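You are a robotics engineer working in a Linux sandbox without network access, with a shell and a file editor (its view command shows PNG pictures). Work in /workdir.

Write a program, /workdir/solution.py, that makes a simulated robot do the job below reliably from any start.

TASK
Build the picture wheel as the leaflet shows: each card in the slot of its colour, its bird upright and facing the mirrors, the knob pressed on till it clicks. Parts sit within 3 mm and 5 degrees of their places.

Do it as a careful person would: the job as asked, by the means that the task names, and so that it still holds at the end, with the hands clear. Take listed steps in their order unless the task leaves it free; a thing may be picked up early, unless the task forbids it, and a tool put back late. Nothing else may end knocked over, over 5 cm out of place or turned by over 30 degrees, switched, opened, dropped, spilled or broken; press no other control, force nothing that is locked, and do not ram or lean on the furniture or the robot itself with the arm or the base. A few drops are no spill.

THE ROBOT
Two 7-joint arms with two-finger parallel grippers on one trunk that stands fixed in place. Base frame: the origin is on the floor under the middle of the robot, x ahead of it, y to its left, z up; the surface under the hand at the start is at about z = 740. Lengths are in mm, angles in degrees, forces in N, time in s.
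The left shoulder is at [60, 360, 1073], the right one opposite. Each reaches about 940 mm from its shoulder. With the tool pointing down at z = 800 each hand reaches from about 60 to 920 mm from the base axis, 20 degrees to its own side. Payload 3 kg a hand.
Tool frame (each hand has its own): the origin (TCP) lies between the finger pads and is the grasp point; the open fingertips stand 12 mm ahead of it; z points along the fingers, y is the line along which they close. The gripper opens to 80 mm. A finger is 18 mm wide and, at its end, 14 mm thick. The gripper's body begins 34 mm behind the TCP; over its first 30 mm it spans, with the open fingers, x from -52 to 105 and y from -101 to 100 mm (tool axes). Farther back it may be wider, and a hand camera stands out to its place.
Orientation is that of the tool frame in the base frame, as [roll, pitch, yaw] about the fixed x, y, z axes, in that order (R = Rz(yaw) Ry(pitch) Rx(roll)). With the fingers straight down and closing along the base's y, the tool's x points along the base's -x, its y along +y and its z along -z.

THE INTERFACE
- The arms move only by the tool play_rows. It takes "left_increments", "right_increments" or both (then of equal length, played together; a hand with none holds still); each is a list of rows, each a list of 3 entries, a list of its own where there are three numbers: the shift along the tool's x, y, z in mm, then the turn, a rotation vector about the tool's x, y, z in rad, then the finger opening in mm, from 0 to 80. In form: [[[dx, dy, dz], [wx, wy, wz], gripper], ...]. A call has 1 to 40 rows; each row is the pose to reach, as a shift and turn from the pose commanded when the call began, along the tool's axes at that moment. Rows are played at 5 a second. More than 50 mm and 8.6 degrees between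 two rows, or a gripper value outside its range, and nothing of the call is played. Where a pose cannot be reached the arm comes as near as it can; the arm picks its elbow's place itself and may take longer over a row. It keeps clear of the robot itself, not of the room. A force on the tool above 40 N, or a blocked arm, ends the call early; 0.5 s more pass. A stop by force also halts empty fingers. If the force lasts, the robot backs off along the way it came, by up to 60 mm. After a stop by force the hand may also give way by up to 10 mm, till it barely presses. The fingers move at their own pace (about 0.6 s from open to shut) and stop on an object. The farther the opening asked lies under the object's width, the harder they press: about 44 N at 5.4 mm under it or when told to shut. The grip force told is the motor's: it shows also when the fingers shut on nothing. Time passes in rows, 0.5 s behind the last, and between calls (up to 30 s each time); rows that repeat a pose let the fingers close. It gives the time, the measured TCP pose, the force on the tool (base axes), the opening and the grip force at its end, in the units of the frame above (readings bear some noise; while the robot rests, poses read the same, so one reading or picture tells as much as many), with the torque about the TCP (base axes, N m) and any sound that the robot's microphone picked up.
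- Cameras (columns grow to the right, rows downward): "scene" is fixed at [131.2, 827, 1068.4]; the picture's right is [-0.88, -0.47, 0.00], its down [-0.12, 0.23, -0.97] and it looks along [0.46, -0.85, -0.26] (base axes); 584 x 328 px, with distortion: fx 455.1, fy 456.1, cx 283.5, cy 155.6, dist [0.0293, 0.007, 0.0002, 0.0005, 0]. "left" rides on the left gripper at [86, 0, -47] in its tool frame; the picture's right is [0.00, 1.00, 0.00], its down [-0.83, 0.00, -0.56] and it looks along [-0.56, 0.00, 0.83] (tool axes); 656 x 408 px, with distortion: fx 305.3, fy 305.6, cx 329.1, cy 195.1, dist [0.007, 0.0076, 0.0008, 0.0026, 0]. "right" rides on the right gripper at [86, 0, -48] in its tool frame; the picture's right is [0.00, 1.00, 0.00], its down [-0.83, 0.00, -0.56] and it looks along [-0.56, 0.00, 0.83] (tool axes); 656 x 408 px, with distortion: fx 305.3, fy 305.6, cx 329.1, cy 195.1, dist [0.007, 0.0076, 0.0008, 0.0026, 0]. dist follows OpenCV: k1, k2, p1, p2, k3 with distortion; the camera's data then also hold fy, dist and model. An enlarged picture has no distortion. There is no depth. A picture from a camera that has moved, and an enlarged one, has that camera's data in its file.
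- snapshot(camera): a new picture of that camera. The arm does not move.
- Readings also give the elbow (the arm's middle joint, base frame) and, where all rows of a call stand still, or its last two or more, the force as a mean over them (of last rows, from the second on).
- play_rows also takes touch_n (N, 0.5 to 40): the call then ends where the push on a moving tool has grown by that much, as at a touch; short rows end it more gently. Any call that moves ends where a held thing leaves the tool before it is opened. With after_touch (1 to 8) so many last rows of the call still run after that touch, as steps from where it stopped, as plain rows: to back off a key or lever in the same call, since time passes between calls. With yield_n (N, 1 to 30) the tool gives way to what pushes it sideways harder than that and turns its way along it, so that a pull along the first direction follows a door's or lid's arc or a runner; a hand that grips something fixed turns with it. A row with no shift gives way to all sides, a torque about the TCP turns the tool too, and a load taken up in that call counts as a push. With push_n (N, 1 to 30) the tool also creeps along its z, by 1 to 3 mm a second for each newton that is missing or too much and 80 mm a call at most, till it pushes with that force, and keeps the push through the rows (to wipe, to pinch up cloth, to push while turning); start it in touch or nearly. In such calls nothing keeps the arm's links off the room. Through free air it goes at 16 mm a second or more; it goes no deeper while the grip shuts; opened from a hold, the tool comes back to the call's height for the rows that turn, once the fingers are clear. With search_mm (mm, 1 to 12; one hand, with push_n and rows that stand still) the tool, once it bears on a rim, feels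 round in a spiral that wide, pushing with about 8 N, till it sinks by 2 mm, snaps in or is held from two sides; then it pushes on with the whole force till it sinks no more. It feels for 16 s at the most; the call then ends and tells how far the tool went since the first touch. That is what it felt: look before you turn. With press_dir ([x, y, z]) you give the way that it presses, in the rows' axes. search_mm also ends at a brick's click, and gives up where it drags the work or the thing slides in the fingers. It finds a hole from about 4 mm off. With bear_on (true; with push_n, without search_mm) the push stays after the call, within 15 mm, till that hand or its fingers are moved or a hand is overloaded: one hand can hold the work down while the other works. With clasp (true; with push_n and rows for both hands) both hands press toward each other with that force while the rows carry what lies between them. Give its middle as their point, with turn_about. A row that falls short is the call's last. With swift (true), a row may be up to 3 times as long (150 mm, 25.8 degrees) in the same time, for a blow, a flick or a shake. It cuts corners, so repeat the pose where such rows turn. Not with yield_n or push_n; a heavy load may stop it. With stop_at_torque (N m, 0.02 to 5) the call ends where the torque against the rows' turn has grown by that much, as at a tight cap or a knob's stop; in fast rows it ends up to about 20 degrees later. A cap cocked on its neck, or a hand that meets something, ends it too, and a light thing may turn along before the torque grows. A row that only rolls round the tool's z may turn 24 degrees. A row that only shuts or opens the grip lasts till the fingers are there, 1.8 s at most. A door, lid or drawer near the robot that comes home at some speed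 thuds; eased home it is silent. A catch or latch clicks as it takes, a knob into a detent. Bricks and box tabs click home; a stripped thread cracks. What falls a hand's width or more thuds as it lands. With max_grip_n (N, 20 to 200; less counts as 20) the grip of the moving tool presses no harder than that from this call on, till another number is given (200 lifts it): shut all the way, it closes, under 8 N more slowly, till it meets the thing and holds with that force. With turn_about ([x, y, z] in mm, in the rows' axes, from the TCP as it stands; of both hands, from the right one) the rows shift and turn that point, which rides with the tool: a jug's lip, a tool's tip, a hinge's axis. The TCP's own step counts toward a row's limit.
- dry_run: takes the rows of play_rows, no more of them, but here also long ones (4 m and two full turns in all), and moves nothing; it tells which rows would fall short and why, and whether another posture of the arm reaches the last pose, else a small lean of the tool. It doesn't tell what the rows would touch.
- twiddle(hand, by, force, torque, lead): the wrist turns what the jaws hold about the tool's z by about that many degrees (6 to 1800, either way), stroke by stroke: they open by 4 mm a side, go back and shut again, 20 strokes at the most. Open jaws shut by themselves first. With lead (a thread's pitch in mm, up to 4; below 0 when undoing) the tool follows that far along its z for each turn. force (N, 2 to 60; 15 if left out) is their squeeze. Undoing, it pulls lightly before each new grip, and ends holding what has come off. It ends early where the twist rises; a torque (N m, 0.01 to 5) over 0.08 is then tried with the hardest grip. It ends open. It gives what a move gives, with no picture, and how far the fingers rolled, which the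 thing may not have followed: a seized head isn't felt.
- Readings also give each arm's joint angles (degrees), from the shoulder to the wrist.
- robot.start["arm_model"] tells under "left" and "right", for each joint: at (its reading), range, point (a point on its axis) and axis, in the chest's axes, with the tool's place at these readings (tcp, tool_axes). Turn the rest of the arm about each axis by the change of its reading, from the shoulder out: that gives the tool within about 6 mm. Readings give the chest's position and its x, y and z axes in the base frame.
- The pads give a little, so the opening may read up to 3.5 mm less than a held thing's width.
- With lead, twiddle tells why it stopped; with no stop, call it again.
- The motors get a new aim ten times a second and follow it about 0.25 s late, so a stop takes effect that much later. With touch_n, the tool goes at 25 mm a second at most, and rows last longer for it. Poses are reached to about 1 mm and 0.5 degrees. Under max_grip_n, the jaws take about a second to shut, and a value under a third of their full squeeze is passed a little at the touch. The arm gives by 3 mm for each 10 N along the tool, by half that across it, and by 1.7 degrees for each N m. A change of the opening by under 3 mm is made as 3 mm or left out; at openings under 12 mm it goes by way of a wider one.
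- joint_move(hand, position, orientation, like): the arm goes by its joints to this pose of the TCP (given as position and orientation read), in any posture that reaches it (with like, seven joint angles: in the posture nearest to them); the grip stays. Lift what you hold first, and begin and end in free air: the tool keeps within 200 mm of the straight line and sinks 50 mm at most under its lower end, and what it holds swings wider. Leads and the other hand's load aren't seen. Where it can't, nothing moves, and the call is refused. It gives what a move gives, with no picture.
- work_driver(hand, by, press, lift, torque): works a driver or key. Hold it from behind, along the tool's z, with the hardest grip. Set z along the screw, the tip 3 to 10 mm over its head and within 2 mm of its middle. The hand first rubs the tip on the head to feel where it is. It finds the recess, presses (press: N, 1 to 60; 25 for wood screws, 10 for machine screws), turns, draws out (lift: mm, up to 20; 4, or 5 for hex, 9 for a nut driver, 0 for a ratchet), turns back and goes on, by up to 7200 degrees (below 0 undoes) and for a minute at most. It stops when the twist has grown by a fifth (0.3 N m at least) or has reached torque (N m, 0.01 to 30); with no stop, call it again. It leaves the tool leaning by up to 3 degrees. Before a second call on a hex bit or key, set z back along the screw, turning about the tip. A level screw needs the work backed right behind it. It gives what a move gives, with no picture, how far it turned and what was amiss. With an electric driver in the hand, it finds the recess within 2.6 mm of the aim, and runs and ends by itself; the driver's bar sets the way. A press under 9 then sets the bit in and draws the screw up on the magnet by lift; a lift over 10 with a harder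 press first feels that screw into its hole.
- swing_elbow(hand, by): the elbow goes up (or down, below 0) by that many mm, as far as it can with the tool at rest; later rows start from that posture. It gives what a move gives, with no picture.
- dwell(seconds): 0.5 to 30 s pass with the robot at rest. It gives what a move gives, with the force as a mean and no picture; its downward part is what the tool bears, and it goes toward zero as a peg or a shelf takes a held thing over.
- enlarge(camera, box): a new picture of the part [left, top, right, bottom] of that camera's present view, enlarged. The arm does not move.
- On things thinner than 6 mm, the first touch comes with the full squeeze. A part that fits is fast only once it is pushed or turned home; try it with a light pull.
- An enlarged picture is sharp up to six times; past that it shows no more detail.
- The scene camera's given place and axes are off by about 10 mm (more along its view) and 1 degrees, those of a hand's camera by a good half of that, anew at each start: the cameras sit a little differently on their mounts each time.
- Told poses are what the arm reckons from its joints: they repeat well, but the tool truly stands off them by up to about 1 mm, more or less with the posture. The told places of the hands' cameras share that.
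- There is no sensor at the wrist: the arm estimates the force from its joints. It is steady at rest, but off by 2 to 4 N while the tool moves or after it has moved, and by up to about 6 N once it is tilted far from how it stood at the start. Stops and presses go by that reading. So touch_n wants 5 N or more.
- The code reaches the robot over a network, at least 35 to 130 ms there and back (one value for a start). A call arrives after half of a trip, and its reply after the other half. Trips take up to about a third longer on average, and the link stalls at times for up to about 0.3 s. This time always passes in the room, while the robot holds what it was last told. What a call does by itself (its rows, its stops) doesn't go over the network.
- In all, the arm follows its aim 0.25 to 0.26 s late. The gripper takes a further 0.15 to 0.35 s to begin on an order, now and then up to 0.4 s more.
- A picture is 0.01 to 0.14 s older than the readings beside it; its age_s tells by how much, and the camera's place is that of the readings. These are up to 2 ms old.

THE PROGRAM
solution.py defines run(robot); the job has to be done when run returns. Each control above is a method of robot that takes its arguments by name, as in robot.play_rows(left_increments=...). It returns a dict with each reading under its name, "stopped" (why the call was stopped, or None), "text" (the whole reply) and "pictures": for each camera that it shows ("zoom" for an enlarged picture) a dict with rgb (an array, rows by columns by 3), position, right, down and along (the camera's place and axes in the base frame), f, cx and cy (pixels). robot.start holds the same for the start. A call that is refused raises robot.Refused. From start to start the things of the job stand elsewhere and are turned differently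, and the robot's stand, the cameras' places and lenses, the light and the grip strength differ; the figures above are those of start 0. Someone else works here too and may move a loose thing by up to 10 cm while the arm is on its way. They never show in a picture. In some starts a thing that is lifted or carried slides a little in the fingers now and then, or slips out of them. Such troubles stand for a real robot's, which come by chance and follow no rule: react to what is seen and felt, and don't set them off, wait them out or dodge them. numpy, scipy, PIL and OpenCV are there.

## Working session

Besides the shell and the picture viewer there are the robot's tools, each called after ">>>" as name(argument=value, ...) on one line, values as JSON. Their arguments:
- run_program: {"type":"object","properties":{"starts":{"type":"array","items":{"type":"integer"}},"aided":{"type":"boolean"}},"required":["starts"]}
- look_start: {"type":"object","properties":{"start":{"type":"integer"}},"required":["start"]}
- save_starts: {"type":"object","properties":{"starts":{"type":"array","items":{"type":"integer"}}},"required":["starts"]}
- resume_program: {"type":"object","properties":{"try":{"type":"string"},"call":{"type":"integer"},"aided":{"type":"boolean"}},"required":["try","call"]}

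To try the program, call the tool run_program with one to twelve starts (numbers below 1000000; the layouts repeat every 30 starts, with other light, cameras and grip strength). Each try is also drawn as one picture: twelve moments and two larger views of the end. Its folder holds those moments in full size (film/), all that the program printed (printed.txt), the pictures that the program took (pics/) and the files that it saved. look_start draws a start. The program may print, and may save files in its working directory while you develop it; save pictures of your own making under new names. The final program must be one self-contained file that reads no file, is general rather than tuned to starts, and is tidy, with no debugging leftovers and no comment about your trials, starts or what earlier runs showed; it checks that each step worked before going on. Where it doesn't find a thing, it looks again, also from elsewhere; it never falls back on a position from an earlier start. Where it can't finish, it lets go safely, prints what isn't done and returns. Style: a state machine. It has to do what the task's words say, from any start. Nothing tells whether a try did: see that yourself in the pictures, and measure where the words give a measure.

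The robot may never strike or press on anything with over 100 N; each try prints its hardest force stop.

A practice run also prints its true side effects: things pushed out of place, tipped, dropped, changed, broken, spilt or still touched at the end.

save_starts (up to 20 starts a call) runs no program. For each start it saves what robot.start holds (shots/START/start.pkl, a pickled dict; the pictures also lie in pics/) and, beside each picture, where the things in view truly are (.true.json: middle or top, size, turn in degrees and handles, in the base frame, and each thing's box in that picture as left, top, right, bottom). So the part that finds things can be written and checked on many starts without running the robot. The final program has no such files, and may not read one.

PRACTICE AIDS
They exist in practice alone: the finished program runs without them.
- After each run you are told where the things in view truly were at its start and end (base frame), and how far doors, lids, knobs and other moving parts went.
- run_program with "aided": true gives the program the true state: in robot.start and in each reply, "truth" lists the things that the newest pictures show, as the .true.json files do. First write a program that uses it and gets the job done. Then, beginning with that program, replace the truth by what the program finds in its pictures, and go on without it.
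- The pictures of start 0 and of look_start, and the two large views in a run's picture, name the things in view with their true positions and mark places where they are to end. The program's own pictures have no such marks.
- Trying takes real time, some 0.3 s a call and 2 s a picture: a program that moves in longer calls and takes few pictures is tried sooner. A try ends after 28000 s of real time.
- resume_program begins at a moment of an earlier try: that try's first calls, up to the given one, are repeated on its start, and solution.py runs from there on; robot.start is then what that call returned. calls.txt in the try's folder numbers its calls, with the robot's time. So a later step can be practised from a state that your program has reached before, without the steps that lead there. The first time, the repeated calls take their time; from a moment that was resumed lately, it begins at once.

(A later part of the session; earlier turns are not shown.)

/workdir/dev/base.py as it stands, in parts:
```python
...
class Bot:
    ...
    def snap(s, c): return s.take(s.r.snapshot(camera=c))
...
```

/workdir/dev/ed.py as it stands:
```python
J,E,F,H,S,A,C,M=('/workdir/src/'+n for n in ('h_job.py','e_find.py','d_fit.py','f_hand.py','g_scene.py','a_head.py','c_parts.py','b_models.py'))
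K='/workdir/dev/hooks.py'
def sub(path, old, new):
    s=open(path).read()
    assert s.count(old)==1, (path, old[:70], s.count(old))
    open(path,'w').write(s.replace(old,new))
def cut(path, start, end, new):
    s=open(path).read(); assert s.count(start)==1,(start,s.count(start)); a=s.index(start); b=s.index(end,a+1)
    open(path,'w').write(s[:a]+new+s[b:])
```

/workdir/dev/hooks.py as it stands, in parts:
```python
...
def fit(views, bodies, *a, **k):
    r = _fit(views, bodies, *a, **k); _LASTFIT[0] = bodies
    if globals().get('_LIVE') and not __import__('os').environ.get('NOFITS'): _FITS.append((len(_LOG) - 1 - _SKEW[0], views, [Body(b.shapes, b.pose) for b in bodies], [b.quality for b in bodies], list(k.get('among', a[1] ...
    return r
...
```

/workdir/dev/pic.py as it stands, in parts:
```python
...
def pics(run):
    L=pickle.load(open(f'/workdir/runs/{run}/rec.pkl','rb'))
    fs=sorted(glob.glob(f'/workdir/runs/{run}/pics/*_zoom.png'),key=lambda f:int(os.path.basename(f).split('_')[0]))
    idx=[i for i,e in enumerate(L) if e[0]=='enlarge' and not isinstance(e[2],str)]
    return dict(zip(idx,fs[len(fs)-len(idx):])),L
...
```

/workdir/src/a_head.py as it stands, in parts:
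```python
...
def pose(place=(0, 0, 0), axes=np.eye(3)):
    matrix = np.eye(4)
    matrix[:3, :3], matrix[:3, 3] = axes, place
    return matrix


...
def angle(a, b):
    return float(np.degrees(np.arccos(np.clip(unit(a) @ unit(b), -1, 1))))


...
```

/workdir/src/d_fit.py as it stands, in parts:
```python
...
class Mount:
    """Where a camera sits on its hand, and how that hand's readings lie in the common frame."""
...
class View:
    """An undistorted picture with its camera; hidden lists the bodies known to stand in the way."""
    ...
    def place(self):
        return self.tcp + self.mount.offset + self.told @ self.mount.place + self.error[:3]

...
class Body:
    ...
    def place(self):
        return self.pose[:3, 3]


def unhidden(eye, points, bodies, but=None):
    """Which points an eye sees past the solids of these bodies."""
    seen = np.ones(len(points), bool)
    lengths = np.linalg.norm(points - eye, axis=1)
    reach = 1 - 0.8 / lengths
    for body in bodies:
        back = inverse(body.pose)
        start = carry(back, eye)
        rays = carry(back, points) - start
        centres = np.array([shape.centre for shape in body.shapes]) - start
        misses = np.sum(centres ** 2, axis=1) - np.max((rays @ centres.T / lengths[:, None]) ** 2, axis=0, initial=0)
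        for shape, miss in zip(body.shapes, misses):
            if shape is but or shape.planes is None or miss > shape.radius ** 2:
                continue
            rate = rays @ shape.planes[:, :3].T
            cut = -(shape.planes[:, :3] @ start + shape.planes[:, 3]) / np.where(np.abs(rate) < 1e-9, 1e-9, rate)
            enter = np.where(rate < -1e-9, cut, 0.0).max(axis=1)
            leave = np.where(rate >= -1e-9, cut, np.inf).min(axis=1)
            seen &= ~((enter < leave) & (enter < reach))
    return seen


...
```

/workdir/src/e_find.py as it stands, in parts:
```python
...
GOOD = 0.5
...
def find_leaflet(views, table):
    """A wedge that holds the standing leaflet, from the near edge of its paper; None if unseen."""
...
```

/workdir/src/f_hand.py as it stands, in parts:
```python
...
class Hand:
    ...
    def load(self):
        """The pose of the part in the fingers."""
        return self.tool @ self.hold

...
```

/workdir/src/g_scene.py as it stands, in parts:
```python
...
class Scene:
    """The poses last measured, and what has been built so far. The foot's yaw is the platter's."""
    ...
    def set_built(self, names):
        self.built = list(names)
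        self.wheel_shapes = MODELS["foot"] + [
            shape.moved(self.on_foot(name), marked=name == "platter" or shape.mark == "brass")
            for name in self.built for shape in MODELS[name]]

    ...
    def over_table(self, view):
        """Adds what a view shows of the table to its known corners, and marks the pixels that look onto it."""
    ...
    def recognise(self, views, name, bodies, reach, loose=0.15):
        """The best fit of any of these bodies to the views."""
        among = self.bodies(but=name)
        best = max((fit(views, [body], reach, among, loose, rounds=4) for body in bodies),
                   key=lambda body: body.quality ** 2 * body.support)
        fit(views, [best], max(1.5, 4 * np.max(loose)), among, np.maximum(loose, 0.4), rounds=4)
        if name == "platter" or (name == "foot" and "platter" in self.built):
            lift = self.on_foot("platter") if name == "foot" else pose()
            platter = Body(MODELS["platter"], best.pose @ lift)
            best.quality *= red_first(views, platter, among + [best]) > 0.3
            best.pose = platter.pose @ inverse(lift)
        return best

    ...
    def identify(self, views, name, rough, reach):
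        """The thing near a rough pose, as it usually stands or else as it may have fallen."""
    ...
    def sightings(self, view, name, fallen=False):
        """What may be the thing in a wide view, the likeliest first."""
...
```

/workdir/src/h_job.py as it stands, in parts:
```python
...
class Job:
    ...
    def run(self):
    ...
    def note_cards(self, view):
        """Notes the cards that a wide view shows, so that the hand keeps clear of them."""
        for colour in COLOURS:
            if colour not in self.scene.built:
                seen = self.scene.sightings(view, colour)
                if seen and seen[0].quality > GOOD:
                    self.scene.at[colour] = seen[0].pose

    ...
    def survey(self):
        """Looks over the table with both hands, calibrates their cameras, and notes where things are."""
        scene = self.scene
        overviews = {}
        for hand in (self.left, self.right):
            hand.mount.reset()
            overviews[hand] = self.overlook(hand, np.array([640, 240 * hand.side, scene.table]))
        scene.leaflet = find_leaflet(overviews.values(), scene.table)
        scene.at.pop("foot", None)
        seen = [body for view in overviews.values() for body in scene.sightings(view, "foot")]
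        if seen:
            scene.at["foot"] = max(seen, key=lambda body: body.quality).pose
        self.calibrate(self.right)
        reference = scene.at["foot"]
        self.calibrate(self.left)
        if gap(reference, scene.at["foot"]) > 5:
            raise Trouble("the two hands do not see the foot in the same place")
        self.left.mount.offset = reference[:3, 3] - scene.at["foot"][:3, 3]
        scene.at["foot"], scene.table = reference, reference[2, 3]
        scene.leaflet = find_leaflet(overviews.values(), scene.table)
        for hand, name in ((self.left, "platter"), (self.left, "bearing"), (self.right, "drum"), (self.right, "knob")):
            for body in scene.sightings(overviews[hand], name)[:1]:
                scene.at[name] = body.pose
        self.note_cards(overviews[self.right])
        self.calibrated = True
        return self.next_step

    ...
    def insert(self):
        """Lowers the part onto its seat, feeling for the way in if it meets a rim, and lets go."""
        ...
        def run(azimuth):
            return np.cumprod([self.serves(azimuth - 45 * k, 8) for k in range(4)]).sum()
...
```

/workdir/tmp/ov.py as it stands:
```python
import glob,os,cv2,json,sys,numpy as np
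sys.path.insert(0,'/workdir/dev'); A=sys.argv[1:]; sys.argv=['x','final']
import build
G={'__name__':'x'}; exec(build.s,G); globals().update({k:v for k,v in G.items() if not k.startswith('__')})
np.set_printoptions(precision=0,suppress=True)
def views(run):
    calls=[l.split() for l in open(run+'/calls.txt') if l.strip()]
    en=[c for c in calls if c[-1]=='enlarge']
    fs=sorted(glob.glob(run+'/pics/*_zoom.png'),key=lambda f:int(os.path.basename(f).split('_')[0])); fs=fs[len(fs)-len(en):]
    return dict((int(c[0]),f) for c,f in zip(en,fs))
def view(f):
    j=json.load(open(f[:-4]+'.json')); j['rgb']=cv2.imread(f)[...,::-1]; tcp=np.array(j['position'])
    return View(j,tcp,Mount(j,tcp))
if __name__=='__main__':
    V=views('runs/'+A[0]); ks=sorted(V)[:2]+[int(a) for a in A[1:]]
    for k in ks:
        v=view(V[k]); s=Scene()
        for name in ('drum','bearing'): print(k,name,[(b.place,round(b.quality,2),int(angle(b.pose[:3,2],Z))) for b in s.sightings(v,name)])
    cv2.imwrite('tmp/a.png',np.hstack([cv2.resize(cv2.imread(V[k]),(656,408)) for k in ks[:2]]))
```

View /workdir/tmp/a.png

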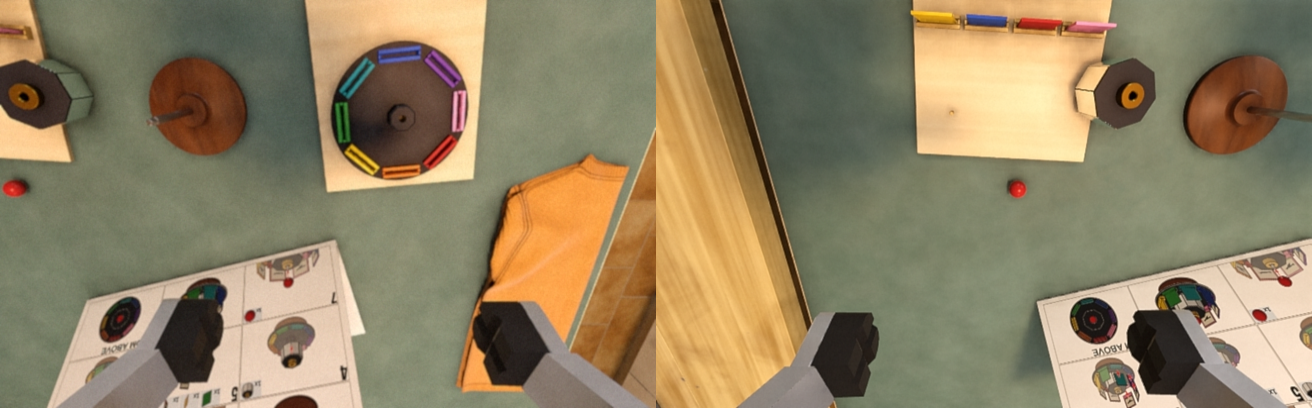

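```bash
cd /workdir && ls shots | head -3; ls shots/0/pics | head -8; python - <<'E'
import json,glob
f=glob.glob('/workdir/shots/0/pics/*scene*.true.json')[0]; j=json.load(open(f)); print(type(j)); print(str(j)[:500])
E
ls -d runs/*_start* | wc -l; ls -d runs/*_start* | cut -c6-8 | sort | uniq -c | tr '\n' ' '
```

```text
0
1
10
000_left.json
000_left.png
000_left.true.json
000_right.json
000_right.png
000_right.true.json
000_scene.json
000_scene.png
<class 'dict'>
{'time_s': 0.0, 'things': [{'name': 'walnut wheel foot', 'centre': [531.0, 58.0, 799.0], 'size': [120.0, 120.0, 119.0], 'yaw': 46.0, 'tilt': 0, 'foot_top_z': [740.0, 859.0], 'box': [259, 152, 317, 219]}, {'name': 'brass bearing', 'centre': [464.0, 347.0, 753.0], 'size': [28.0, 28.0, 10.0], 'yaw': -64.0, 'tilt': 0, 'foot_top_z': [748.0, 758.0], 'box': [226, 263, 245, 279]}, {'name': 'slotted platter', 'centre': [625.0, 348.0, 762.0], 'size': [170.0, 170.0, 28.0], 'yaw': -46.0, 'tilt': 0, 'foot_to
219
      1 002       1 004       1 005       1 006       1 007       3 008       3 009       3 010       1 011       4 012       1 013       1 014       8 015       1 016       1 017       1 018       1 019       1 020       1 021       1 022       1 023      12 024      12 025       1 026       1 027       1 028       1 029       8 030       1 031      12 032       8 033      12 034      12 035       1 036       1 037       1 038       1 039       1 040      12 041       1 042      12 043       1 044       8 045       1 046       1 047       1 048      10 049      10 050       6 051      12 052       1 053       4 054       3 055       1 056      12 057 
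```

```bash
cd /workdir && cat > tmp/ov2.py <<'E'
import sys; sys.path.insert(0,'/workdir/tmp')
from ov import *
from multiprocessing import Pool
TN={'foot': 'walnut wheel foot', 'bearing': 'brass bearing', 'platter': 'slotted platter', 'drum': 'mirror drum', 'knob': 'ball knob'}
def truth(start):
    T={}
    for f in glob.glob(f'/workdir/shots/{start%30}/pics/*.true.json'):
        for t in json.load(open(f))['things']: T[t['name']]=np.array(t['centre'])
    return {k:T.get(v) for k,v in TN.items()}
def one(run):
    try: V=views(run)
    except Exception: return None
    ks=sorted(V)[:2]
    if len(ks)<2 or ks[1]>8: return None
    L,R=[view(V[k]) for k in ks]
    if not (L.place[2]>1050 and R.place[2]>1050 and L.place[1]>0>R.place[1]): return None
    T=truth(int(run.split('start')[1])); out={}
    for mode in ('old','both'):
        s=Scene(); s.leaflet=find_leaflet([L,R],740); s.at['foot']=pose((*T['foot'][:2],740)); [s.over_table(v) for v in (L,R)]
        if mode=='old':
            for v,name in ((L,'platter'),(L,'bearing'),(R,'drum'),(R,'knob')):
                for b in s.sightings(v,name)[:1]: s.at[name]=b.pose
        else:
            for name in ('platter','drum','bearing','knob'):
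                seen=[b for v in (L,R) for b in s.sightings(v,name)]
                if name=='bearing': seen=[b for b in s.sightings(L,name)]
                if name=='knob': seen=[b for b in s.sightings(R,name)]
                seen=[b for b in seen if b.quality>GOOD]
                if seen: s.at[name]=max(seen,key=lambda b:b.quality*(b.support**.3 if name in('platter','drum') else 1)).pose
        out[mode]={n:('none' if n not in s.at else 'ok' if T[n] is None or np.linalg.norm(s.at[n][:2,3]-T[n][:2])<30 else 'BAD') for n in ('platter','drum','bearing','knob')}
    return run[5:],out
if __name__=='__main__':
    runs=sorted(glob.glob('runs/0[345]*_start*'))
    R=[r for r in Pool(2).map(one,runs,4) if r]; print(len(R))
    import collections
    for mode in R[0][1]:
        for n in ('platter','drum','bearing','knob'): print(mode,n,dict(collections.Counter(r[1][mode][n] for r in R)),sorted({int(r[0].split('start')[1])%30 for r in R if r[1][mode][n]=='BAD'}),sorted({int(r[0].split('start')[1])%30 for r in R if r[1][mode][n]=='none'}))
E
timeout 560 python tmp/ov2.py
```

```text
142
old platter {'ok': 142} [] []
old drum {'ok': 138, 'none': 4} [] [9, 27, 29]
old bearing {'ok': 105, 'BAD': 37} [3, 4, 9, 12, 19, 21, 22, 23, 25, 28, 29] []
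old knob {'none': 12, 'ok': 125, 'BAD': 5} [0, 27] [0, 19, 26]
both platter {'ok': 142} [] []
both drum {'ok': 142} [] []
both bearing {'ok': 107, 'BAD': 34, 'none': 1} [3, 4, 9, 12, 19, 21, 23, 25, 28, 29] [4]
both knob {'none': 19, 'ok': 123} [] [0, 19, 26, 27]
```

```bash
cd /workdir && cat > tmp/ov3.py <<'E'
import sys; sys.path.insert(0,'/workdir/tmp')
from ov2 import *
def one(run):
    try: V=views(run)
    except Exception: return None
    ks=sorted(V)[:2]
    if len(ks)<2 or ks[1]>8: return None
    L,R=[view(V[k]) for k in ks]
    if not (L.place[2]>1050 and R.place[2]>1050 and L.place[1]>0>R.place[1]): return None
    T=truth(int(run.split('start')[1]))
    s=Scene(); s.leaflet=find_leaflet([L,R],740); s.at['foot']=pose((*T['foot'][:2],740)); [s.over_table(v) for v in (L,R)]
    for name in ('platter','drum'):
        s.at[name]=max([b for v in (L,R) for b in s.sightings(v,name)],key=lambda b:b.quality**2*b.support).pose
    ok=all(np.linalg.norm(s.at[n][:2,3]-T[n][:2])<30 for n in ('platter','drum'))
    return [(run[5:],bool(np.linalg.norm(b.place[:2]-T['bearing'][:2])<30),round(float(b.quality),2),b.support,int(angle(b.pose[:3,2],Z)),b.place,ok) for b in s.sightings(L,'bearing')]
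if __name__=='__main__':
    runs=sorted(glob.glob('runs/0[345]*_start*'))
    R=[x for r in Pool(2).map(one,runs,4) if r for x in r]; print('platter/drum ok',all(r[6] for r in R))
    for good in (True,False):
        for rim in (False,True):
            Q=[r for r in R if r[1]==good and (r[4]>55)==rim]
            if Q: print('true' if good else 'false','rim' if rim else 'flat',len(Q),'q',np.percentile([100*r[2] for r in Q],[0,5,50,90,100]),'support',np.percentile([r[3] for r in Q],[0,5,50,100]))
    for r in sorted([r for r in R if not r[1]],key=lambda r:-r[2])[:14]: print(r[:6])
E
timeout 560 python tmp/ov3.py
```

```text
platter/drum ok True
true flat 103 q [ 89.  96. 100. 100. 100.] support [17. 55. 81. 82.]
true rim 4 q [ 98.  98. 100. 100. 100.] support [19. 28. 80. 82.]
false flat 259 q [ 30.  39.  62.  89. 100.] support [17. 25. 39. 54.]
false rim 161 q [32. 34. 54. 71. 91.] support [18. 21. 37. 60.]
('043_start210', False, 1.0, 37, 20, array([ 652., -218.,  747.]))
('045_start402', False, 0.96, 54, 43, array([797., 513., 753.]))
('032_start79', False, 0.93, 52, 48, array([792., 431., 756.]))
('034_start139', False, 0.93, 52, 46, array([801., 441., 756.]))
('035_start164', False, 0.93, 52, 44, array([803., 520., 756.]))
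('052_start222', False, 0.93, 52, 39, array([808., 504., 757.]))
('052_start222', False, 0.93, 52, 42, array([801., 533., 750.]))
('052_start223', False, 0.93, 52, 49, array([742., 476., 756.]))
('052_start224', False, 0.93, 52, 45, array([799., 522., 753.]))
('032_start68', False, 0.91, 51, 48, array([750., 538., 753.]))
('032_start86', False, 0.91, 51, 54, array([648., 508., 764.]))
('033_start100', False, 0.91, 51, 44, array([788., 538., 751.]))
('034_start139', False, 0.91, 51, 43, array([802., 419., 764.]))
('051_start450', False, 0.91, 51, 49, array([700., 496., 767.]))
```

```bash
cd /workdir && cat > tmp/e2.py <<'E'
import sys; sys.path.insert(0,'/workdir/dev')
from ed import *
sub(J,'''        for hand, name in ((self.left, "platter"), (self.left, "bearing"), (self.right, "drum"), (self.right, "knob")):
            for body in scene.sightings(overviews[hand], name)[:1]:
                scene.at[name] = body.pose
''','''        left, right = overviews.values()
        for name, *views in (("platter", left, right), ("drum", left, right), ("bearing", left), ("knob", right)):
            seen = [body for view in views for body in scene.sightings(view, name) if body.quality > GOOD]
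            if seen:
                scene.at[name] = max(seen, key=merit).pose
''')
sub(J,"self.note_cards(overviews[self.right])","self.note_cards(right)")
sub(S,'''        best = max((fit(views, [body], reach, among, loose, rounds=4) for body in bodies),
                   key=lambda body: body.quality ** 2 * body.support)
''','''        best = max((fit(views, [body], reach, among, loose, rounds=4) for body in bodies), key=merit)
''')
sub(F,'''def unhidden(eye''','''def merit(body):
    return body.quality ** 2 * body.support


def unhidden(eye''')
E
python tmp/e2.py; sed -n 50,80p dev/replay.py; cat > tmp/fb.py <<'E'
"""close views at the bearing's locate: the fit's quality at true and false places"""
import sys,glob,os,pickle,cv2,numpy as np
sys.path.insert(0,'/workdir/dev'); sys.argv=['x','final']
import build,pic
G={'__name__':'x'}; exec(build.s,G); globals().update({k:v for k,v in G.items() if not k.startswith('__')})
from multiprocessing import Pool
np.set_printoptions(precision=0,suppress=True)
def one(d):
    try: P,L=pic.pics(os.path.basename(d)); S=pickle.load(open(d+'/snaps.pkl','rb'))
    except Exception: return []
    k=[i for i,s in enumerate(S[:-1]) if s[1]=='locate' and s[2]['job']['name']=='bearing']
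    if not k: return []
    (a,_,snap),b=S[k[0]],S[k[0]+1][0]; idx=[i for i in P if a<i<=b][:2]
    if len(idx)<2 or 'bearing' not in snap['scene']['at']: return []
    s=Scene(); vars(s).update(snap['scene']); s.set_built(s.built); V=[]
    for i in idx:
        h=L[i][1]['camera']; m=Mount.__new__(Mount); vars(m).update(snap['hands'][h][1])
        V.append(View(dict(L[i][2]['pictures']['zoom'],rgb=cv2.imread(P[i])[...,::-1]),[e[2][h+'_position'] for e in L[:i+1] if isinstance(e[2],dict) and h+'_position' in e[2]][-1],m))
    T=[t for i in idx for t in L[i][2].get('truth') or [] if t['name']=='brass bearing']
    b=s.identify(V,'bearing',s.at['bearing'],12)
    return [(d[-12:],bool(T) and bool(np.linalg.norm(b.place-T[0]['centre'])<3),round(float(b.quality),2),int(angle(b.pose[:3,2],Z)),T and T[0]['tilt'],b.place)]
R=[x for r in Pool(2).map(one,sorted(glob.glob('/workdir/runs/0[345]*_start*')),4) for x in r]
for g in (True,False): Q=[r[2]*100 for r in R if r[1]==g]; print(g,len(Q),np.percentile(Q,[0,5,50,95,100]))
print([r for r in R if r[1] and abs(r[3]-r[4])>5]); print(sorted([r for r in R if not r[1]],key=lambda r:-r[2])[:4])
E
timeout 550 python tmp/fb.py
```

```text
            for t in (e[2].get('truth') or [] if isinstance(e[2],dict) else []): G['_TRUTH'][t['name']]=(t,k)
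        j=G['_JOB']=G['_restore'](rec,copy.deepcopy(snap)); j.left.readings[0]=[e[2] for e in L[:n+1] if moved(e)][-1]
        if mounts:
            for h in (j.left,j.right): vars(h.mount).update(mounts[h.name])
        try: getattr(j,state)()
        except (End,G['Trouble']): pass
        if state=='survey' and recal and getattr(j,'calibrated',0): mounts={h.name:dict(vars(h.mount)) for h in (j.left,j.right)}
    return G
def draw(G,entry):
    n,views,bodies,q,among,errs=entry; out=[]
    for view,er in zip(views,errs):
        view.error=er; im=np.clip(view.rgb,0,255).astype(np.uint8).copy()
        for b in bodies:
            S=G['outline'](view,b,[o for o in bodies if o is not b]+among)
            if not S: continue
            off,w=G['match_edges'](view,S,3); tol=max(1.3,.2*view.scale(b.place))
            for p,o,ww in zip(np.vstack([s[2] for s in S]),off,w):
                cv2.circle(im,(int(p[0]*16),int(p[1]*16)),22,(0,255,0) if abs(o)<tol and ww>.15 else (255,0,255),-1,cv2.LINE_AA,4)
        cv2.putText(im,'#%d q %s'%(n,np.round(q,2)),(5,20),0,.6,(255,255,0),2); out.append(cv2.resize(im,(656,408)))
    return out
def sheet(ims,path='/workdir/tmp/a.png',cols=3,scale=1.):
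    cols=min(cols,len(ims)); ims=ims+[np.zeros_like(ims[0])]*(-len(ims)%cols)
    W=np.vstack([np.hstack(ims[k:k+cols]) for k in range(0,len(ims),cols)])
    cv2.imwrite(path,cv2.resize(W,None,fx=scale,fy=scale,interpolation=cv2.INTER_AREA)[...,::-1])
if __name__=='__main__':
    run=sys.argv[1]; calls=[int(a) for a in sys.argv[2:] if a.isdigit()]
    G=replay(run,calls,own='own' in sys.argv)
    ims=[]
    for c in calls:
        e=[f for f in G['_FITS'] if f[0]==c]
        if e: ims+=draw(G,e[-1])
True 80 [84. 91. 94. 97. 97.]
False 27 [ 0.  0.  0. 25. 26.]
[]
[('055_start513', False, 0.26, 83, 0, array([729., 492., 744.])), ('/030_start28', False, 0.25, 92, 0, array([611., 524., 753.])), ('034_start145', False, 0.24, 94, 0, array([636., 484., 748.])), ('/030_start25', False, 0.23, 100, 0, array([651., 482., 749.]))]
```

```bash
cd /workdir && python dev/build.py final && cp solution.py tmp/final_058.py && awk 'length>120' solution.py | head -3
```

```text
2078 lines
```

>>> run_program(starts=[246,247,248,249,250,251,252,253,254,255,256,257])

```text
start 246: the program ran to its end; ended at 672 s after 415 calls; force stops 0; side effects: none; picture: runs/058_start246/film.png
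truly, at the start (base frame, mm): walnut wheel foot middle [604.0, -21.0, 799.0], turned 2.0 degrees; brass bearing middle [459.0, 214.0, 753.0], turned -120.0 degrees; slotted platter middle [623.0, 213.0, 762.0], turned -43.0 degrees; mirror drum middle [681.0, -288.0, 779.0], turned 18.0 degrees; red bird card middle [544.0, -260.0, 774.0], turned -82.0 degrees; orange bird card middle [482.0, -323.0, 774.0], turned -82.0 degrees; yellow bird card middle [558.0, -367.0, 774.0], turned -82.0 degrees; green bird card middle [467.0, -216.0, 774.0], turned -82.0 degrees; teal bird card middle [489.0, -376.0, 774.0], turned -82.0 degrees; blue bird card middle [551.0, -313.0, 774.0], turned -82.0 degrees; purple bird card middle [474.0, -269.0, 774.0], turned -82.0 degrees; pink bird card middle [536.0, -206.0, 774.0], turned -82.0 degrees; ball knob middle [702.0, -375.0, 759.0], turned 30.0 degrees; platter board middle [588.0, 211.0, 750.0], turned -88.0 degrees; bird card board middle [572.0, -283.0, 748.0], turned -82.0 degrees; picture wheel leaflet middle [932.0, -19.0, 873.0], turned -85.0 degrees
truly, at the end (base frame, mm): walnut wheel foot middle [604.0, -21.0, 799.0], turned 2.0 degrees; slotted platter middle [604.0, -21.0, 794.0], turned -153.0 degrees; mirror drum middle [604.0, -21.0, 817.0], turned -154.0 degrees; red bird card middle [636.0, -83.0, 812.0], turned -153.0 degrees; orange bird card middle [582.0, -88.0, 812.0], turned 162.0 degrees; yellow bird card middle [542.0, -53.0, 812.0], turned 117.0 degrees; green bird card middle [538.0, 0.0, 812.0], turned 72.0 degrees; teal bird card middle [572.0, 41.0, 812.0], turned 27.0 degrees; blue bird card middle [626.0, 46.0, 812.0], turned -18.0 degrees; purple bird card middle [667.0, 11.0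, 812.0], turned -63.0 degrees; pink bird card middle [671.0, -43.0, 812.0], turned -108.0 degrees; ball knob middle [604.0, -21.0, 861.0], turned -32.0 degrees; bird card board middle [571.0, -283.0, 748.0], turned -82.0 degrees; platter board middle [588.0, 211.0, 750.0], turned -88.0 degrees
The picture wheel is built.

start 247: the program ran to its end; ended at 690 s after 413 calls; force stops 1, the hardest at 59 N; side effects: none; picture: runs/058_start247/film.png
truly, at the start (base frame, mm): walnut wheel foot middle [428.0, 14.0, 799.0], turned -47.0 degrees; brass bearing middle [429.0, 329.0, 753.0], turned 18.0 degrees; slotted platter middle [586.0, 312.0, 762.0], turned -39.0 degrees; mirror drum middle [655.0, -59.0, 771.0], turned -84.0 degrees; red bird card middle [505.0, -183.0, 774.0], turned -90.0 degrees; orange bird card middle [435.0, -237.0, 774.0], turned -90.0 degrees; yellow bird card middle [505.0, -291.0, 774.0], turned -90.0 degrees; green bird card middle [435.0, -129.0, 774.0], turned -90.0 degrees; teal bird card middle [435.0, -291.0, 774.0], turned -90.0 degrees; blue bird card middle [505.0, -237.0, 774.0], turned -90.0 degrees; purple bird card middle [435.0, -183.0, 774.0], turned -90.0 degrees; pink bird card middle [505.0, -129.0, 774.0], turned -90.0 degrees; ball knob middle [671.0, -320.0, 751.0], turned 73.0 degrees; bird card board middle [530.0, -210.0, 748.0], turned -90.0 degrees; picture wheel leaflet middle [856.0, 5.0, 873.0], turned -96.0 degrees; platter board middle [551.0, 308.0, 750.0], turned -84.0 degrees
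truly, at the end (base frame, mm): walnut wheel foot middle [428.0, 17.0, 799.0], turned -46.0 degrees; slotted platter middle [428.0, 17.0, 794.0], turned -155.0 degrees; mirror drum middle [428.0, 17.0, 817.0], turned 113.0 degrees; red bird card middle [458.0, -47.0, 812.0], turned -155.0 degrees; orange bird card middle [405.0, -49.0, 812.0], turned 160.0 degrees; yellow bird card middle [365.0, -13.0, 812.0], turned 115.0 degrees; green bird card middle [363.0, 40.0, 812.0], turned 70.0 degrees; teal bird card middle [399.0, 80.0, 812.0], turned 25.0 degrees; blue bird card middle [452.0, 83.0, 812.0], turned -19.0 degrees; purple bird card middle [492.0, 46.0, 812.0], turned -65.0 degrees; pink bird card middle [494.0, -7.0, 812.0], turned -110.0 degrees; ball knob middle [428.0, 17.0, 861.0], turned 57.0 degrees; platter board middle [551.0, 308.0, 750.0], turned -84.0 degrees; bird card board middle [530.0, -210.0, 748.0], turned -90.0 degrees
platter: it does not sit right
The picture wheel is built.

start 248: the program ran to its end; ended at 671 s after 419 calls; force stops 0; side effects: none; picture: runs/058_start248/film.png
truly, at the start (base frame, mm): walnut wheel foot middle [631.0, 74.0, 799.0], turned -63.0 degrees; brass bearing middle [535.0, 428.0, 753.0], turned 176.0 degrees; slotted platter middle [679.0, 315.0, 762.0], turned -52.0 degrees; mirror drum middle [736.0, -70.0, 775.0], turned 81.0 degrees; red bird card middle [605.0, -183.0, 774.0], turned -90.0 degrees; orange bird card middle [535.0, -237.0, 774.0], turned -90.0 degrees; yellow bird card middle [605.0, -291.0, 774.0], turned -90.0 degrees; green bird card middle [535.0, -129.0, 774.0], turned -90.0 degrees; teal bird card middle [535.0, -291.0, 774.0], turned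 -90.0 degrees; blue bird card middle [605.0, -237.0, 774.0], turned -90.0 degrees; purple bird card middle [535.0, -183.0, 774.0], turned -90.0 degrees; pink bird card middle [605.0, -129.0, 774.0], turned -90.0 degrees; ball knob middle [466.0, -206.0, 751.0], turned -78.0 degrees; bird card board middle [630.0, -210.0, 748.0], turned -90.0 degrees; platter board middle [644.0, 320.0, 750.0], turned -97.0 degrees
truly, at the end (base frame, mm): walnut wheel foot middle [631.0, 74.0, 799.0], turned -63.0 degrees; brass bearing middle [631.0, 74.0, 775.0], turned 179.0 degrees; slotted platter middle [631.0, 74.0, 794.0], turned -156.0 degrees; mirror drum middle [631.0, 74.0, 817.0], turned -112.0 degrees; red bird card middle [660.0, 10.0, 812.0], turned -156.0 degrees; orange bird card middle [606.0, 9.0, 812.0], turned 159.0 degrees; yellow bird card middle [567.0, 46.0, 812.0], turned 114.0 degrees; green bird card middle [566.0, 99.0, 812.0], turned 69.0 degrees; teal bird card middle [603.0, 138.0, 812.0], turned 24.0 degrees; blue bird card middle [656.0, 139.0, 812.0], turned -21.0 degrees; purple bird card middle [695.0, 102.0, 812.0], turned -67.0 degrees; pink bird card middle [696.0, 48.0, 812.0], turned -111.0 degrees; ball knob middle [631.0, 74.0, 861.0], turned -174.0 degrees; platter board middle [644.0, 320.0, 750.0], turned -98.0 degrees; bird card board middle [631.0, -210.0, 748.0], turned -90.0 degrees
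bearing: it does not sit right
The picture wheel is built.

start 249: the program ran to its end; ended at 753 s after 470 calls; force stops 0; side effects: none; picture: runs/058_start249/film.png
truly, at the start (base frame, mm): walnut wheel foot middle [372.0, 26.0, 799.0], turned 91.0 degrees; brass bearing middle [361.0, 343.0, 753.0], turned -44.0 degrees; slotted platter middle [532.0, 315.0, 762.0], turned -32.0 degrees; mirror drum middle [606.0, -91.0, 777.0], turned -154.0 degrees; red bird card middle [464.0, -187.0, 774.0], turned -90.0 degrees; orange bird card middle [394.0, -241.0, 774.0], turned -90.0 degrees; yellow bird card middle [464.0, -295.0, 774.0], turned -90.0 degrees; green bird card middle [394.0, -133.0, 774.0], turned -90.0 degrees; teal bird card middle [394.0, -295.0, 774.0], turned -90.0 degrees; blue bird card middle [464.0, -241.0, 774.0], turned -90.0 degrees; purple bird card middle [394.0, -187.0, 774.0], turned -90.0 degrees; pink bird card middle [464.0, -133.0, 774.0], turned -90.0 degrees; ball knob middle [615.0, -260.0, 759.0], turned -121.0 degrees; picture wheel leaflet middle [852.0, -8.0, 873.0], turned -87.0 degrees; bird card board middle [489.0, -214.0, 748.0], turned -90.0 degrees
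truly, at the end (base frame, mm): walnut wheel foot middle [372.0, 26.0, 799.0], turned 91.0 degrees; slotted platter middle [372.0, 27.0, 794.0], turned -154.0 degrees; mirror drum middle [372.0, 27.0, 817.0], turned -64.0 degrees; red bird card middle [403.0, -37.0, 812.0], turned -154.0 degrees; orange bird card middle [349.0, -40.0, 812.0], turned 161.0 degrees; yellow bird card middle [309.0, -4.0, 812.0], turned 116.0 degrees; green bird card middle [306.0, 49.0, 812.0], turned 71.0 degrees; teal bird card middle [342.0, 89.0, 812.0], turned 26.0 degrees; blue bird card middle [395.0, 93.0, 812.0], turned -19.0 degrees; purple bird card middle [435.0, 57.0, 812.0], turned -64.0 degrees; pink bird card middle [438.0, 4.0, 812.0], turned -109.0 degrees; ball knob middle [372.0, 26.0, 861.0], turned 167.0 degrees; platter board middle [497.0, 307.0, 750.0], turned -77.0 degrees; bird card board middle [486.0, -214.0, 748.0], turned -90.0 degrees
bearing: it does not sit right
drum: the drum is not where it was
purple: the purple did not go in
The picture wheel is built.

start 250: the program ran to its end; ended at 648 s after 406 calls; force stops 0; side effects: none; picture: runs/058_start250/film.png
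truly, at the start (base frame, mm): walnut wheel foot middle [662.0, 5.0, 799.0], turned 25.0 degrees; brass bearing middle [596.0, 436.0, 753.0], turned 95.0 degrees; slotted platter middle [738.0, 339.0, 762.0], turned -50.0 degrees; mirror drum middle [809.0, -223.0, 779.0], turned -142.0 degrees; red bird card middle [680.0, -179.0, 774.0], turned -92.0 degrees; orange bird card middle [609.0, -231.0, 774.0], turned -92.0 degrees; yellow bird card middle [677.0, -287.0, 774.0], turned -92.0 degrees; green bird card middle [612.0, -123.0, 774.0], turned -92.0 degrees; teal bird card middle [607.0, -285.0, 774.0], turned -92.0 degrees; blue bird card middle [678.0, -233.0, 774.0], turned -92.0 degrees; purple bird card middle [610.0, -177.0, 774.0], turned -92.0 degrees; pink bird card middle [682.0, -125.0, 774.0], turned -92.0 degrees; ball knob middle [558.0, -292.0, 751.0], turned -32.0 degrees; bird card board middle [704.0, -207.0, 748.0], turned -92.0 degrees; platter board middle [703.0, 342.0, 750.0], turned -95.0 degrees
truly, at the end (base frame, mm): walnut wheel foot middle [662.0, 5.0, 799.0], turned 24.0 degrees; brass bearing middle [662.0, 5.0, 775.0], turned 102.0 degrees; slotted platter middle [662.0, 5.0, 794.0], turned -155.0 degrees; mirror drum middle [662.0, 5.0, 817.0], turned 69.0 degrees; red bird card middle [692.0, -58.0, 812.0], turned -155.0 degrees; orange bird card middle [639.0, -61.0, 812.0], turned 160.0 degrees; yellow bird card middle [599.0, -25.0, 812.0], turned 115.0 degrees; green bird card middle [597.0, 28.0, 812.0], turned 70.0 degrees; teal bird card middle [633.0, 68.0, 812.0], turned 25.0 degrees; blue bird card middle [686.0, 71.0, 812.0], turned -20.0 degrees; purple bird card middle [726.0, 34.0, 812.0], turned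 -65.0 degrees; pink bird card middle [728.0, -19.0, 812.0], turned -110.0 degrees; ball knob middle [662.0, 5.0, 861.0], turned -52.0 degrees; platter board middle [703.0, 342.0, 750.0], turned -95.0 degrees
The picture wheel is built.

start 251: the program ran to its end; ended at 662 s after 423 calls; force stops 0; side effects: none; picture: runs/058_start251/film.png
truly, at the start (base frame, mm): walnut wheel foot middle [501.0, 96.0, 799.0], turned -97.0 degrees; brass bearing middle [458.0, 369.0, 753.0], turned 31.0 degrees; slotted platter middle [625.0, 334.0, 762.0], turned -42.0 degrees; mirror drum middle [693.0, -132.0, 779.0], turned 45.0 degrees; red bird card middle [556.0, -198.0, 774.0], turned -94.0 degrees; orange bird card middle [482.0, -246.0, 774.0], turned -94.0 degrees; yellow bird card middle [548.0, -306.0, 774.0], turned -94.0 degrees; green bird card middle [490.0, -139.0, 774.0], turned -94.0 degrees; teal bird card middle [478.0, -300.0, 774.0], turned -94.0 degrees; blue bird card middle [552.0, -252.0, 774.0], turned -94.0 degrees; purple bird card middle [486.0, -193.0, 774.0], turned -94.0 degrees; pink bird card middle [560.0, -144.0, 774.0], turned -94.0 degrees; ball knob middle [623.0, -277.0, 759.0], turned -113.0 degrees; bird card board middle [579.0, -227.0, 748.0], turned -94.0 degrees; platter board middle [590.0, 332.0, 750.0], turned -87.0 degrees
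truly, at the end (base frame, mm): walnut wheel foot middle [502.0, 96.0, 799.0], turned -97.0 degrees; brass bearing middle [502.0, 96.0, 775.0], turned 63.0 degrees; slotted platter middle [502.0, 96.0, 794.0], turned -157.0 degrees; mirror drum middle [502.0, 96.0, 817.0], turned -112.0 degrees; red bird card middle [529.0, 32.0, 812.0], turned -157.0 degrees; orange bird card middle [476.0, 31.0, 812.0], turned 158.0 degrees; yellow bird card middle [437.0, 69.0, 812.0], turned 113.0 degrees; green bird card middle [437.0, 122.0, 812.0], turned 68.0 degrees; teal bird card middle [474.0, 161.0, 812.0], turned 23.0 degrees; blue bird card middle [528.0, 161.0, 812.0], turned -22.0 degrees; purple bird card middle [566.0, 124.0, 812.0], turned -67.0 degrees; pink bird card middle [567.0, 71.0, 812.0], turned -112.0 degrees; ball knob middle [502.0, 96.0, 861.0], turned -171.0 degrees; platter board middle [589.0, 332.0, 750.0], turned -87.0 degrees; bird card board middle [578.0, -227.0, 748.0], turned -95.0 degrees
The picture wheel is built.

start 252: the program ran to its end; ended at 620 s after 408 calls; force stops 0; side effects: none; picture: runs/058_start252/film.png
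truly, at the start (base frame, mm): walnut wheel foot middle [600.0, 43.0, 799.0], turned 116.0 degrees; brass bearing middle [553.0, 306.0, 753.0], turned -86.0 degrees; slotted platter middle [687.0, 314.0, 762.0], turned -42.0 degrees; mirror drum middle [775.0, -154.0, 779.0], turned -110.0 degrees; red bird card middle [645.0, -177.0, 774.0], turned -85.0 degrees; orange bird card middle [580.0, -237.0, 774.0], turned -85.0 degrees; yellow bird card middle [655.0, -284.0, 774.0], turned -85.0 degrees; green bird card middle [570.0, -129.0, 774.0], turned -85.0 degrees; teal bird card middle [585.0, -291.0, 774.0], turned -85.0 degrees; blue bird card middle [650.0, -231.0, 774.0], turned -85.0 degrees; purple bird card middle [575.0, -183.0, 774.0], turned -85.0 degrees; pink bird card middle [640.0, -123.0, 774.0], turned -85.0 degrees; ball knob middle [539.0, -149.0, 759.0], turned -140.0 degrees; bird card board middle [672.0, -201.0, 748.0], turned -85.0 degrees; platter board middle [652.0, 312.0, 750.0], turned -87.0 degrees
truly, at the end (base frame, mm): walnut wheel foot middle [600.0, 43.0, 799.0], turned 116.0 degrees; brass bearing middle [600.0, 43.0, 775.0], turned -48.0 degrees; slotted platter middle [600.0, 43.0, 794.0], turned -155.0 degrees; mirror drum middle [600.0, 43.0, 817.0], turned 23.0 degrees; red bird card middle [630.0, -20.0, 812.0], turned -155.0 degrees; orange bird card middle [577.0, -23.0, 812.0], turned 160.0 degrees; yellow bird card middle [537.0, 13.0, 812.0], turned 115.0 degrees; green bird card middle [534.0, 66.0, 812.0], turned 70.0 degrees; teal bird card middle [570.0, 106.0, 812.0], turned 25.0 degrees; blue bird card middle [623.0, 109.0, 812.0], turned -20.0 degrees; purple bird card middle [664.0, 73.0, 812.0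], turned -65.0 degrees; pink bird card middle [666.0, 19.0, 812.0], turned -110.0 degrees; ball knob middle [600.0, 43.0, 861.0], turned -158.0 degrees; platter board middle [652.0, 312.0, 750.0], turned -87.0 degrees
The picture wheel is built.

start 253: the program ran to its end; ended at 684 s after 415 calls; force stops 0; side effects: none; picture: runs/058_start253/film.png
truly, at the start (base frame, mm): walnut wheel foot middle [514.0, -46.0, 799.0], turned -90.0 degrees; brass bearing middle [529.0, 385.0, 753.0], turned -38.0 degrees; slotted platter middle [681.0, 290.0, 762.0], turned -52.0 degrees; mirror drum middle [651.0, -169.0, 779.0], turned 100.0 degrees; red bird card middle [596.0, -219.0, 774.0], turned -92.0 degrees; orange bird card middle [524.0, -271.0, 774.0], turned -92.0 degrees; yellow bird card middle [592.0, -327.0, 774.0], turned -92.0 degrees; green bird card middle [528.0, -163.0, 774.0], turned -92.0 degrees; teal bird card middle [523.0, -325.0, 774.0], turned -92.0 degrees; blue bird card middle [594.0, -273.0, 774.0], turned -92.0 degrees; purple bird card middle [526.0, -217.0, 774.0], turned -92.0 degrees; pink bird card middle [597.0, -165.0, 774.0], turned -92.0 degrees; ball knob middle [774.0, -253.0, 751.0], turned -87.0 degrees; bird card board middle [620.0, -247.0, 748.0], turned -92.0 degrees; platter board middle [647.0, 294.0, 750.0], turned -97.0 degrees
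truly, at the end (base frame, mm): walnut wheel foot middle [513.0, -47.0, 799.0], turned -90.0 degrees; brass bearing middle [513.0, -47.0, 775.0], turned 49.0 degrees; slotted platter middle [513.0, -47.0, 794.0], turned -154.0 degrees; mirror drum middle [513.0, -47.0, 817.0], turned -66.0 degrees; red bird card middle [543.0, -110.0, 812.0], turned -154.0 degrees; orange bird card middle [489.0, -113.0, 812.0], turned 161.0 degrees; yellow bird card middle [449.0, -77.0, 812.0], turned 116.0 degrees; green bird card middle [446.0, -24.0, 812.0], turned 71.0 degrees; teal bird card middle [482.0, 16.0, 812.0], turned 26.0 degrees; blue bird card middle [536.0, 19.0, 812.0], turned -19.0 degrees; purple bird card middle [576.0, -17.0, 812.0], turned -64.0 degrees; pink bird card middle [578.0, -71.0, 812.0], turned -110.0 degrees; ball knob middle [513.0, -47.0, 861.0], turned -89.0 degrees; platter board middle [647.0, 294.0, 750.0], turned -97.0 degrees; bird card board middle [619.0, -247.0, 748.0], turned -92.0 degrees
drum: the drum did not go in
The picture wheel is built.

start 254: the program ran to its end; ended at 646 s after 406 calls; force stops 0; side effects: none; picture: runs/058_start254/film.png
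truly, at the start (base frame, mm): walnut wheel foot middle [566.0, 17.0, 799.0], turned 173.0 degrees; brass bearing middle [586.0, 431.0, 753.0], turned -78.0 degrees; slotted platter middle [733.0, 346.0, 762.0], turned -49.0 degrees; mirror drum middle [797.0, -109.0, 778.0], turned 110.0 degrees; red bird card middle [689.0, -194.0, 774.0], turned -93.0 degrees; orange bird card middle [616.0, -244.0, 774.0], turned -93.0 degrees; yellow bird card middle [683.0, -302.0, 774.0], turned -93.0 degrees; green bird card middle [622.0, -136.0, 774.0], turned -93.0 degrees; teal bird card middle [613.0, -298.0, 774.0], turned -93.0 degrees; blue bird card middle [686.0, -248.0, 774.0], turned -93.0 degrees; purple bird card middle [619.0, -190.0, 774.0], turned -93.0 degrees; pink bird card middle [692.0, -140.0, 774.0], turned -93.0 degrees; ball knob middle [544.0, -285.0, 751.0], turned 148.0 degrees; platter board middle [698.0, 349.0, 750.0], turned -94.0 degrees
truly, at the end (base frame, mm): walnut wheel foot middle [566.0, 17.0, 799.0], turned 173.0 degrees; brass bearing middle [566.0, 17.0, 775.0], turned 8.0 degrees; slotted platter middle [566.0, 17.0, 794.0], turned -156.0 degrees; mirror drum middle [566.0, 17.0, 817.0], turned -67.0 degrees; red bird card middle [595.0, -46.0, 812.0], turned -156.0 degrees; orange bird card middle [541.0, -48.0, 812.0], turned 159.0 degrees; yellow bird card middle [502.0, -11.0, 812.0], turned 114.0 degrees; green bird card middle [500.0, 42.0, 812.0], turned 69.0 degrees; teal bird card middle [537.0, 81.0, 812.0], turned 24.0 degrees; blue bird card middle [591.0, 83.0, 812.0], turned -21.0 degrees; purple bird card middle [630.0, 46.0, 812.0], turned -66.0 degrees; pink bird card middle [631.0, -8.0, 812.0], turned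 -111.0 degrees; ball knob middle [566.0, 17.0, 861.0], turned 86.0 degrees; platter board middle [698.0, 349.0, 750.0], turned -94.0 degrees
The picture wheel is built.

start 255: the program ran to its end; ended at 650 s after 412 calls; force stops 0; side effects: none; picture: runs/058_start255/film.png
truly, at the start (base frame, mm): walnut wheel foot middle [574.0, 90.0, 799.0], turned 35.0 degrees; brass bearing middle [494.0, 332.0, 753.0], turned -82.0 degrees; slotted platter middle [628.0, 351.0, 762.0], turned -37.0 degrees; mirror drum middle [593.0, -189.0, 779.0], turned 28.0 degrees; red bird card middle [524.0, -199.0, 774.0], turned -90.0 degrees; orange bird card middle [454.0, -253.0, 774.0], turned -90.0 degrees; yellow bird card middle [525.0, -307.0, 774.0], turned -90.0 degrees; green bird card middle [454.0, -145.0, 774.0], turned -90.0 degrees; teal bird card middle [455.0, -307.0, 774.0], turned -90.0 degrees; blue bird card middle [524.0, -253.0, 774.0], turned -90.0 degrees; purple bird card middle [454.0, -199.0, 774.0], turned -90.0 degrees; pink bird card middle [524.0, -145.0, 774.0], turned -90.0 degrees; ball knob middle [713.0, -263.0, 751.0], turned -5.0 degrees; platter board middle [593.0, 346.0, 750.0], turned -82.0 degrees; bird card board middle [549.0, -226.0, 748.0], turned -90.0 degrees; picture wheel leaflet middle [906.0, -4.0, 873.0], turned -93.0 degrees
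truly, at the end (base frame, mm): walnut wheel foot middle [574.0, 90.0, 799.0], turned 35.0 degrees; slotted platter middle [574.0, 90.0, 794.0], turned -156.0 degrees; mirror drum middle [574.0, 90.0, 817.0], turned -157.0 degrees; red bird card middle [603.0, 26.0, 812.0], turned -155.0 degrees; orange bird card middle [549.0, 24.0, 812.0], turned 159.0 degrees; yellow bird card middle [511.0, 61.0, 812.0], turned 114.0 degrees; green bird card middle [509.0, 114.0, 812.0], turned 69.0 degrees; teal bird card middle [545.0, 153.0, 812.0], turned 24.0 degrees; blue bird card middle [599.0, 155.0, 812.0], turned -21.0 degrees; purple bird card middle [638.0, 118.0, 812.0], turned -65.0 degrees; pink bird card middle [639.0, 65.0, 812.0], turned -112.0 degrees; ball knob middle [574.0, 90.0, 861.0], turned -69.0 degrees; platter board middle [593.0, 346.0, 750.0], turned -82.0 degrees; bird card board middle [549.0, -226.0, 748.0], turned -90.0 degrees
The picture wheel is built.

start 256: the program ran to its end; ended at 671 s after 412 calls; force stops 0; side effects: none; picture: runs/058_start256/film.png
truly, at the start (base frame, mm): walnut wheel foot middle [485.0, 64.0, 799.0], turned 156.0 degrees; brass bearing middle [453.0, 341.0, 753.0], turned 114.0 degrees; slotted platter middle [608.0, 352.0, 762.0], turned -36.0 degrees; mirror drum middle [673.0, -153.0, 779.0], turned -42.0 degrees; red bird card middle [577.0, -195.0, 774.0], turned -100.0 degrees; orange bird card middle [499.0, -236.0, 774.0], turned -100.0 degrees; yellow bird card middle [558.0, -302.0, 774.0], turned -100.0 degrees; green bird card middle [518.0, -130.0, 774.0], turned -100.0 degrees; teal bird card middle [489.0, -290.0, 774.0], turned -100.0 degrees; blue bird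 card middle [568.0, -249.0, 774.0], turned -100.0 degrees; purple bird card middle [508.0, -183.0, 774.0], turned -100.0 degrees; pink bird card middle [586.0, -142.0, 774.0], turned -100.0 degrees; ball knob middle [455.0, -293.0, 759.0], turned -14.0 degrees; bird card board middle [597.0, -226.0, 748.0], turned -100.0 degrees; platter board middle [573.0, 347.0, 750.0], turned -81.0 degrees
truly, at the end (base frame, mm): walnut wheel foot middle [485.0, 64.0, 799.0], turned 156.0 degrees; slotted platter middle [485.0, 64.0, 794.0], turned -156.0 degrees; mirror drum middle [484.0, 64.0, 817.0], turned 158.0 degrees; red bird card middle [513.0, 0.0, 812.0], turned -156.0 degrees; orange bird card middle [460.0, -1.0, 812.0], turned 159.0 degrees; yellow bird card middle [421.0, 36.0, 812.0], turned 114.0 degrees; green bird card middle [419.0, 89.0, 812.0], turned 69.0 degrees; teal bird card middle [457.0, 128.0, 812.0], turned 24.0 degrees; blue bird card middle [510.0, 129.0, 812.0], turned -21.0 degrees; purple bird card middle [549.0, 92.0, 812.0], turned -66.0 degrees; pink bird card middle [550.0, 39.0, 812.0], turned -111.0 degrees; ball knob middle [485.0, 64.0, 861.0], turned -23.0 degrees; platter board middle [573.0, 347.0, 750.0], turned -81.0 degrees; bird card board middle [597.0, -226.0, 748.0], turned -100.0 degrees
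The picture wheel is built.

start 257: the program ran to its end; ended at 741 s after 461 calls; force stops 0; side effects: none; picture: runs/058_start257/film.png
truly, at the start (base frame, mm): walnut wheel foot middle [514.0, -75.0, 799.0], turned -170.0 degrees; brass bearing middle [412.0, 233.0, 753.0], turned -72.0 degrees; slotted platter middle [575.0, 242.0, 762.0], turned -47.0 degrees; mirror drum middle [650.0, -353.0, 779.0], turned 90.0 degrees; red bird card middle [517.0, -295.0, 774.0], turned -95.0 degrees; orange bird card middle [442.0, -343.0, 774.0], turned -95.0 degrees; yellow bird card middle [507.0, -402.0, 774.0], turned -95.0 degrees; green bird card middle [452.0, -235.0, 774.0], turned -95.0 degrees; teal bird card middle [438.0, -396.0, 774.0], turned -95.0 degrees; blue bird card middle [512.0, -349.0, 774.0], turned -95.0 degrees; purple bird card middle [447.0, -289.0, 774.0], turned -95.0 degrees; pink bird card middle [521.0, -241.0, 774.0], turned -95.0 degrees; ball knob middle [573.0, -375.0, 759.0], turned 78.0 degrees; bird card board middle [539.0, -324.0, 748.0], turned -95.0 degrees; picture wheel leaflet middle [854.0, -65.0, 873.0], turned -91.0 degrees; platter board middle [540.0, 243.0, 750.0], turned -92.0 degrees
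truly, at the end (base frame, mm): walnut wheel foot middle [514.0, -75.0, 799.0], turned -170.0 degrees; slotted platter middle [514.0, -76.0, 794.0], turned -156.0 degrees; mirror drum middle [513.0, -76.0, 817.0], turned -112.0 degrees; red bird card middle [542.0, -140.0, 812.0], turned -155.0 degrees; orange bird card middle [489.0, -141.0, 812.0], turned 159.0 degrees; yellow bird card middle [450.0, -105.0, 812.0], turned 115.0 degrees; green bird card middle [448.0, -51.0, 812.0], turned 69.0 degrees; teal bird card middle [485.0, -12.0, 812.0], turned 25.0 degrees; blue bird card middle [538.0, -10.0, 812.0], turned -21.0 degrees; purple bird card middle [578.0, -47.0, 812.0], turned -65.0 degrees; pink bird card middle [579.0, -101.0, 812.0], turned -110.0 degrees; ball knob middle [514.0, -75.0, 861.0], turned 12.0 degrees; bird card board middle [539.0, -324.0, 748.0], turned -95.0 degrees; platter board middle [540.0, 243.0, 750.0], turned -92.0 degrees
bearing: it does not sit right
bearing: it does not sit right
The picture wheel is built.
```

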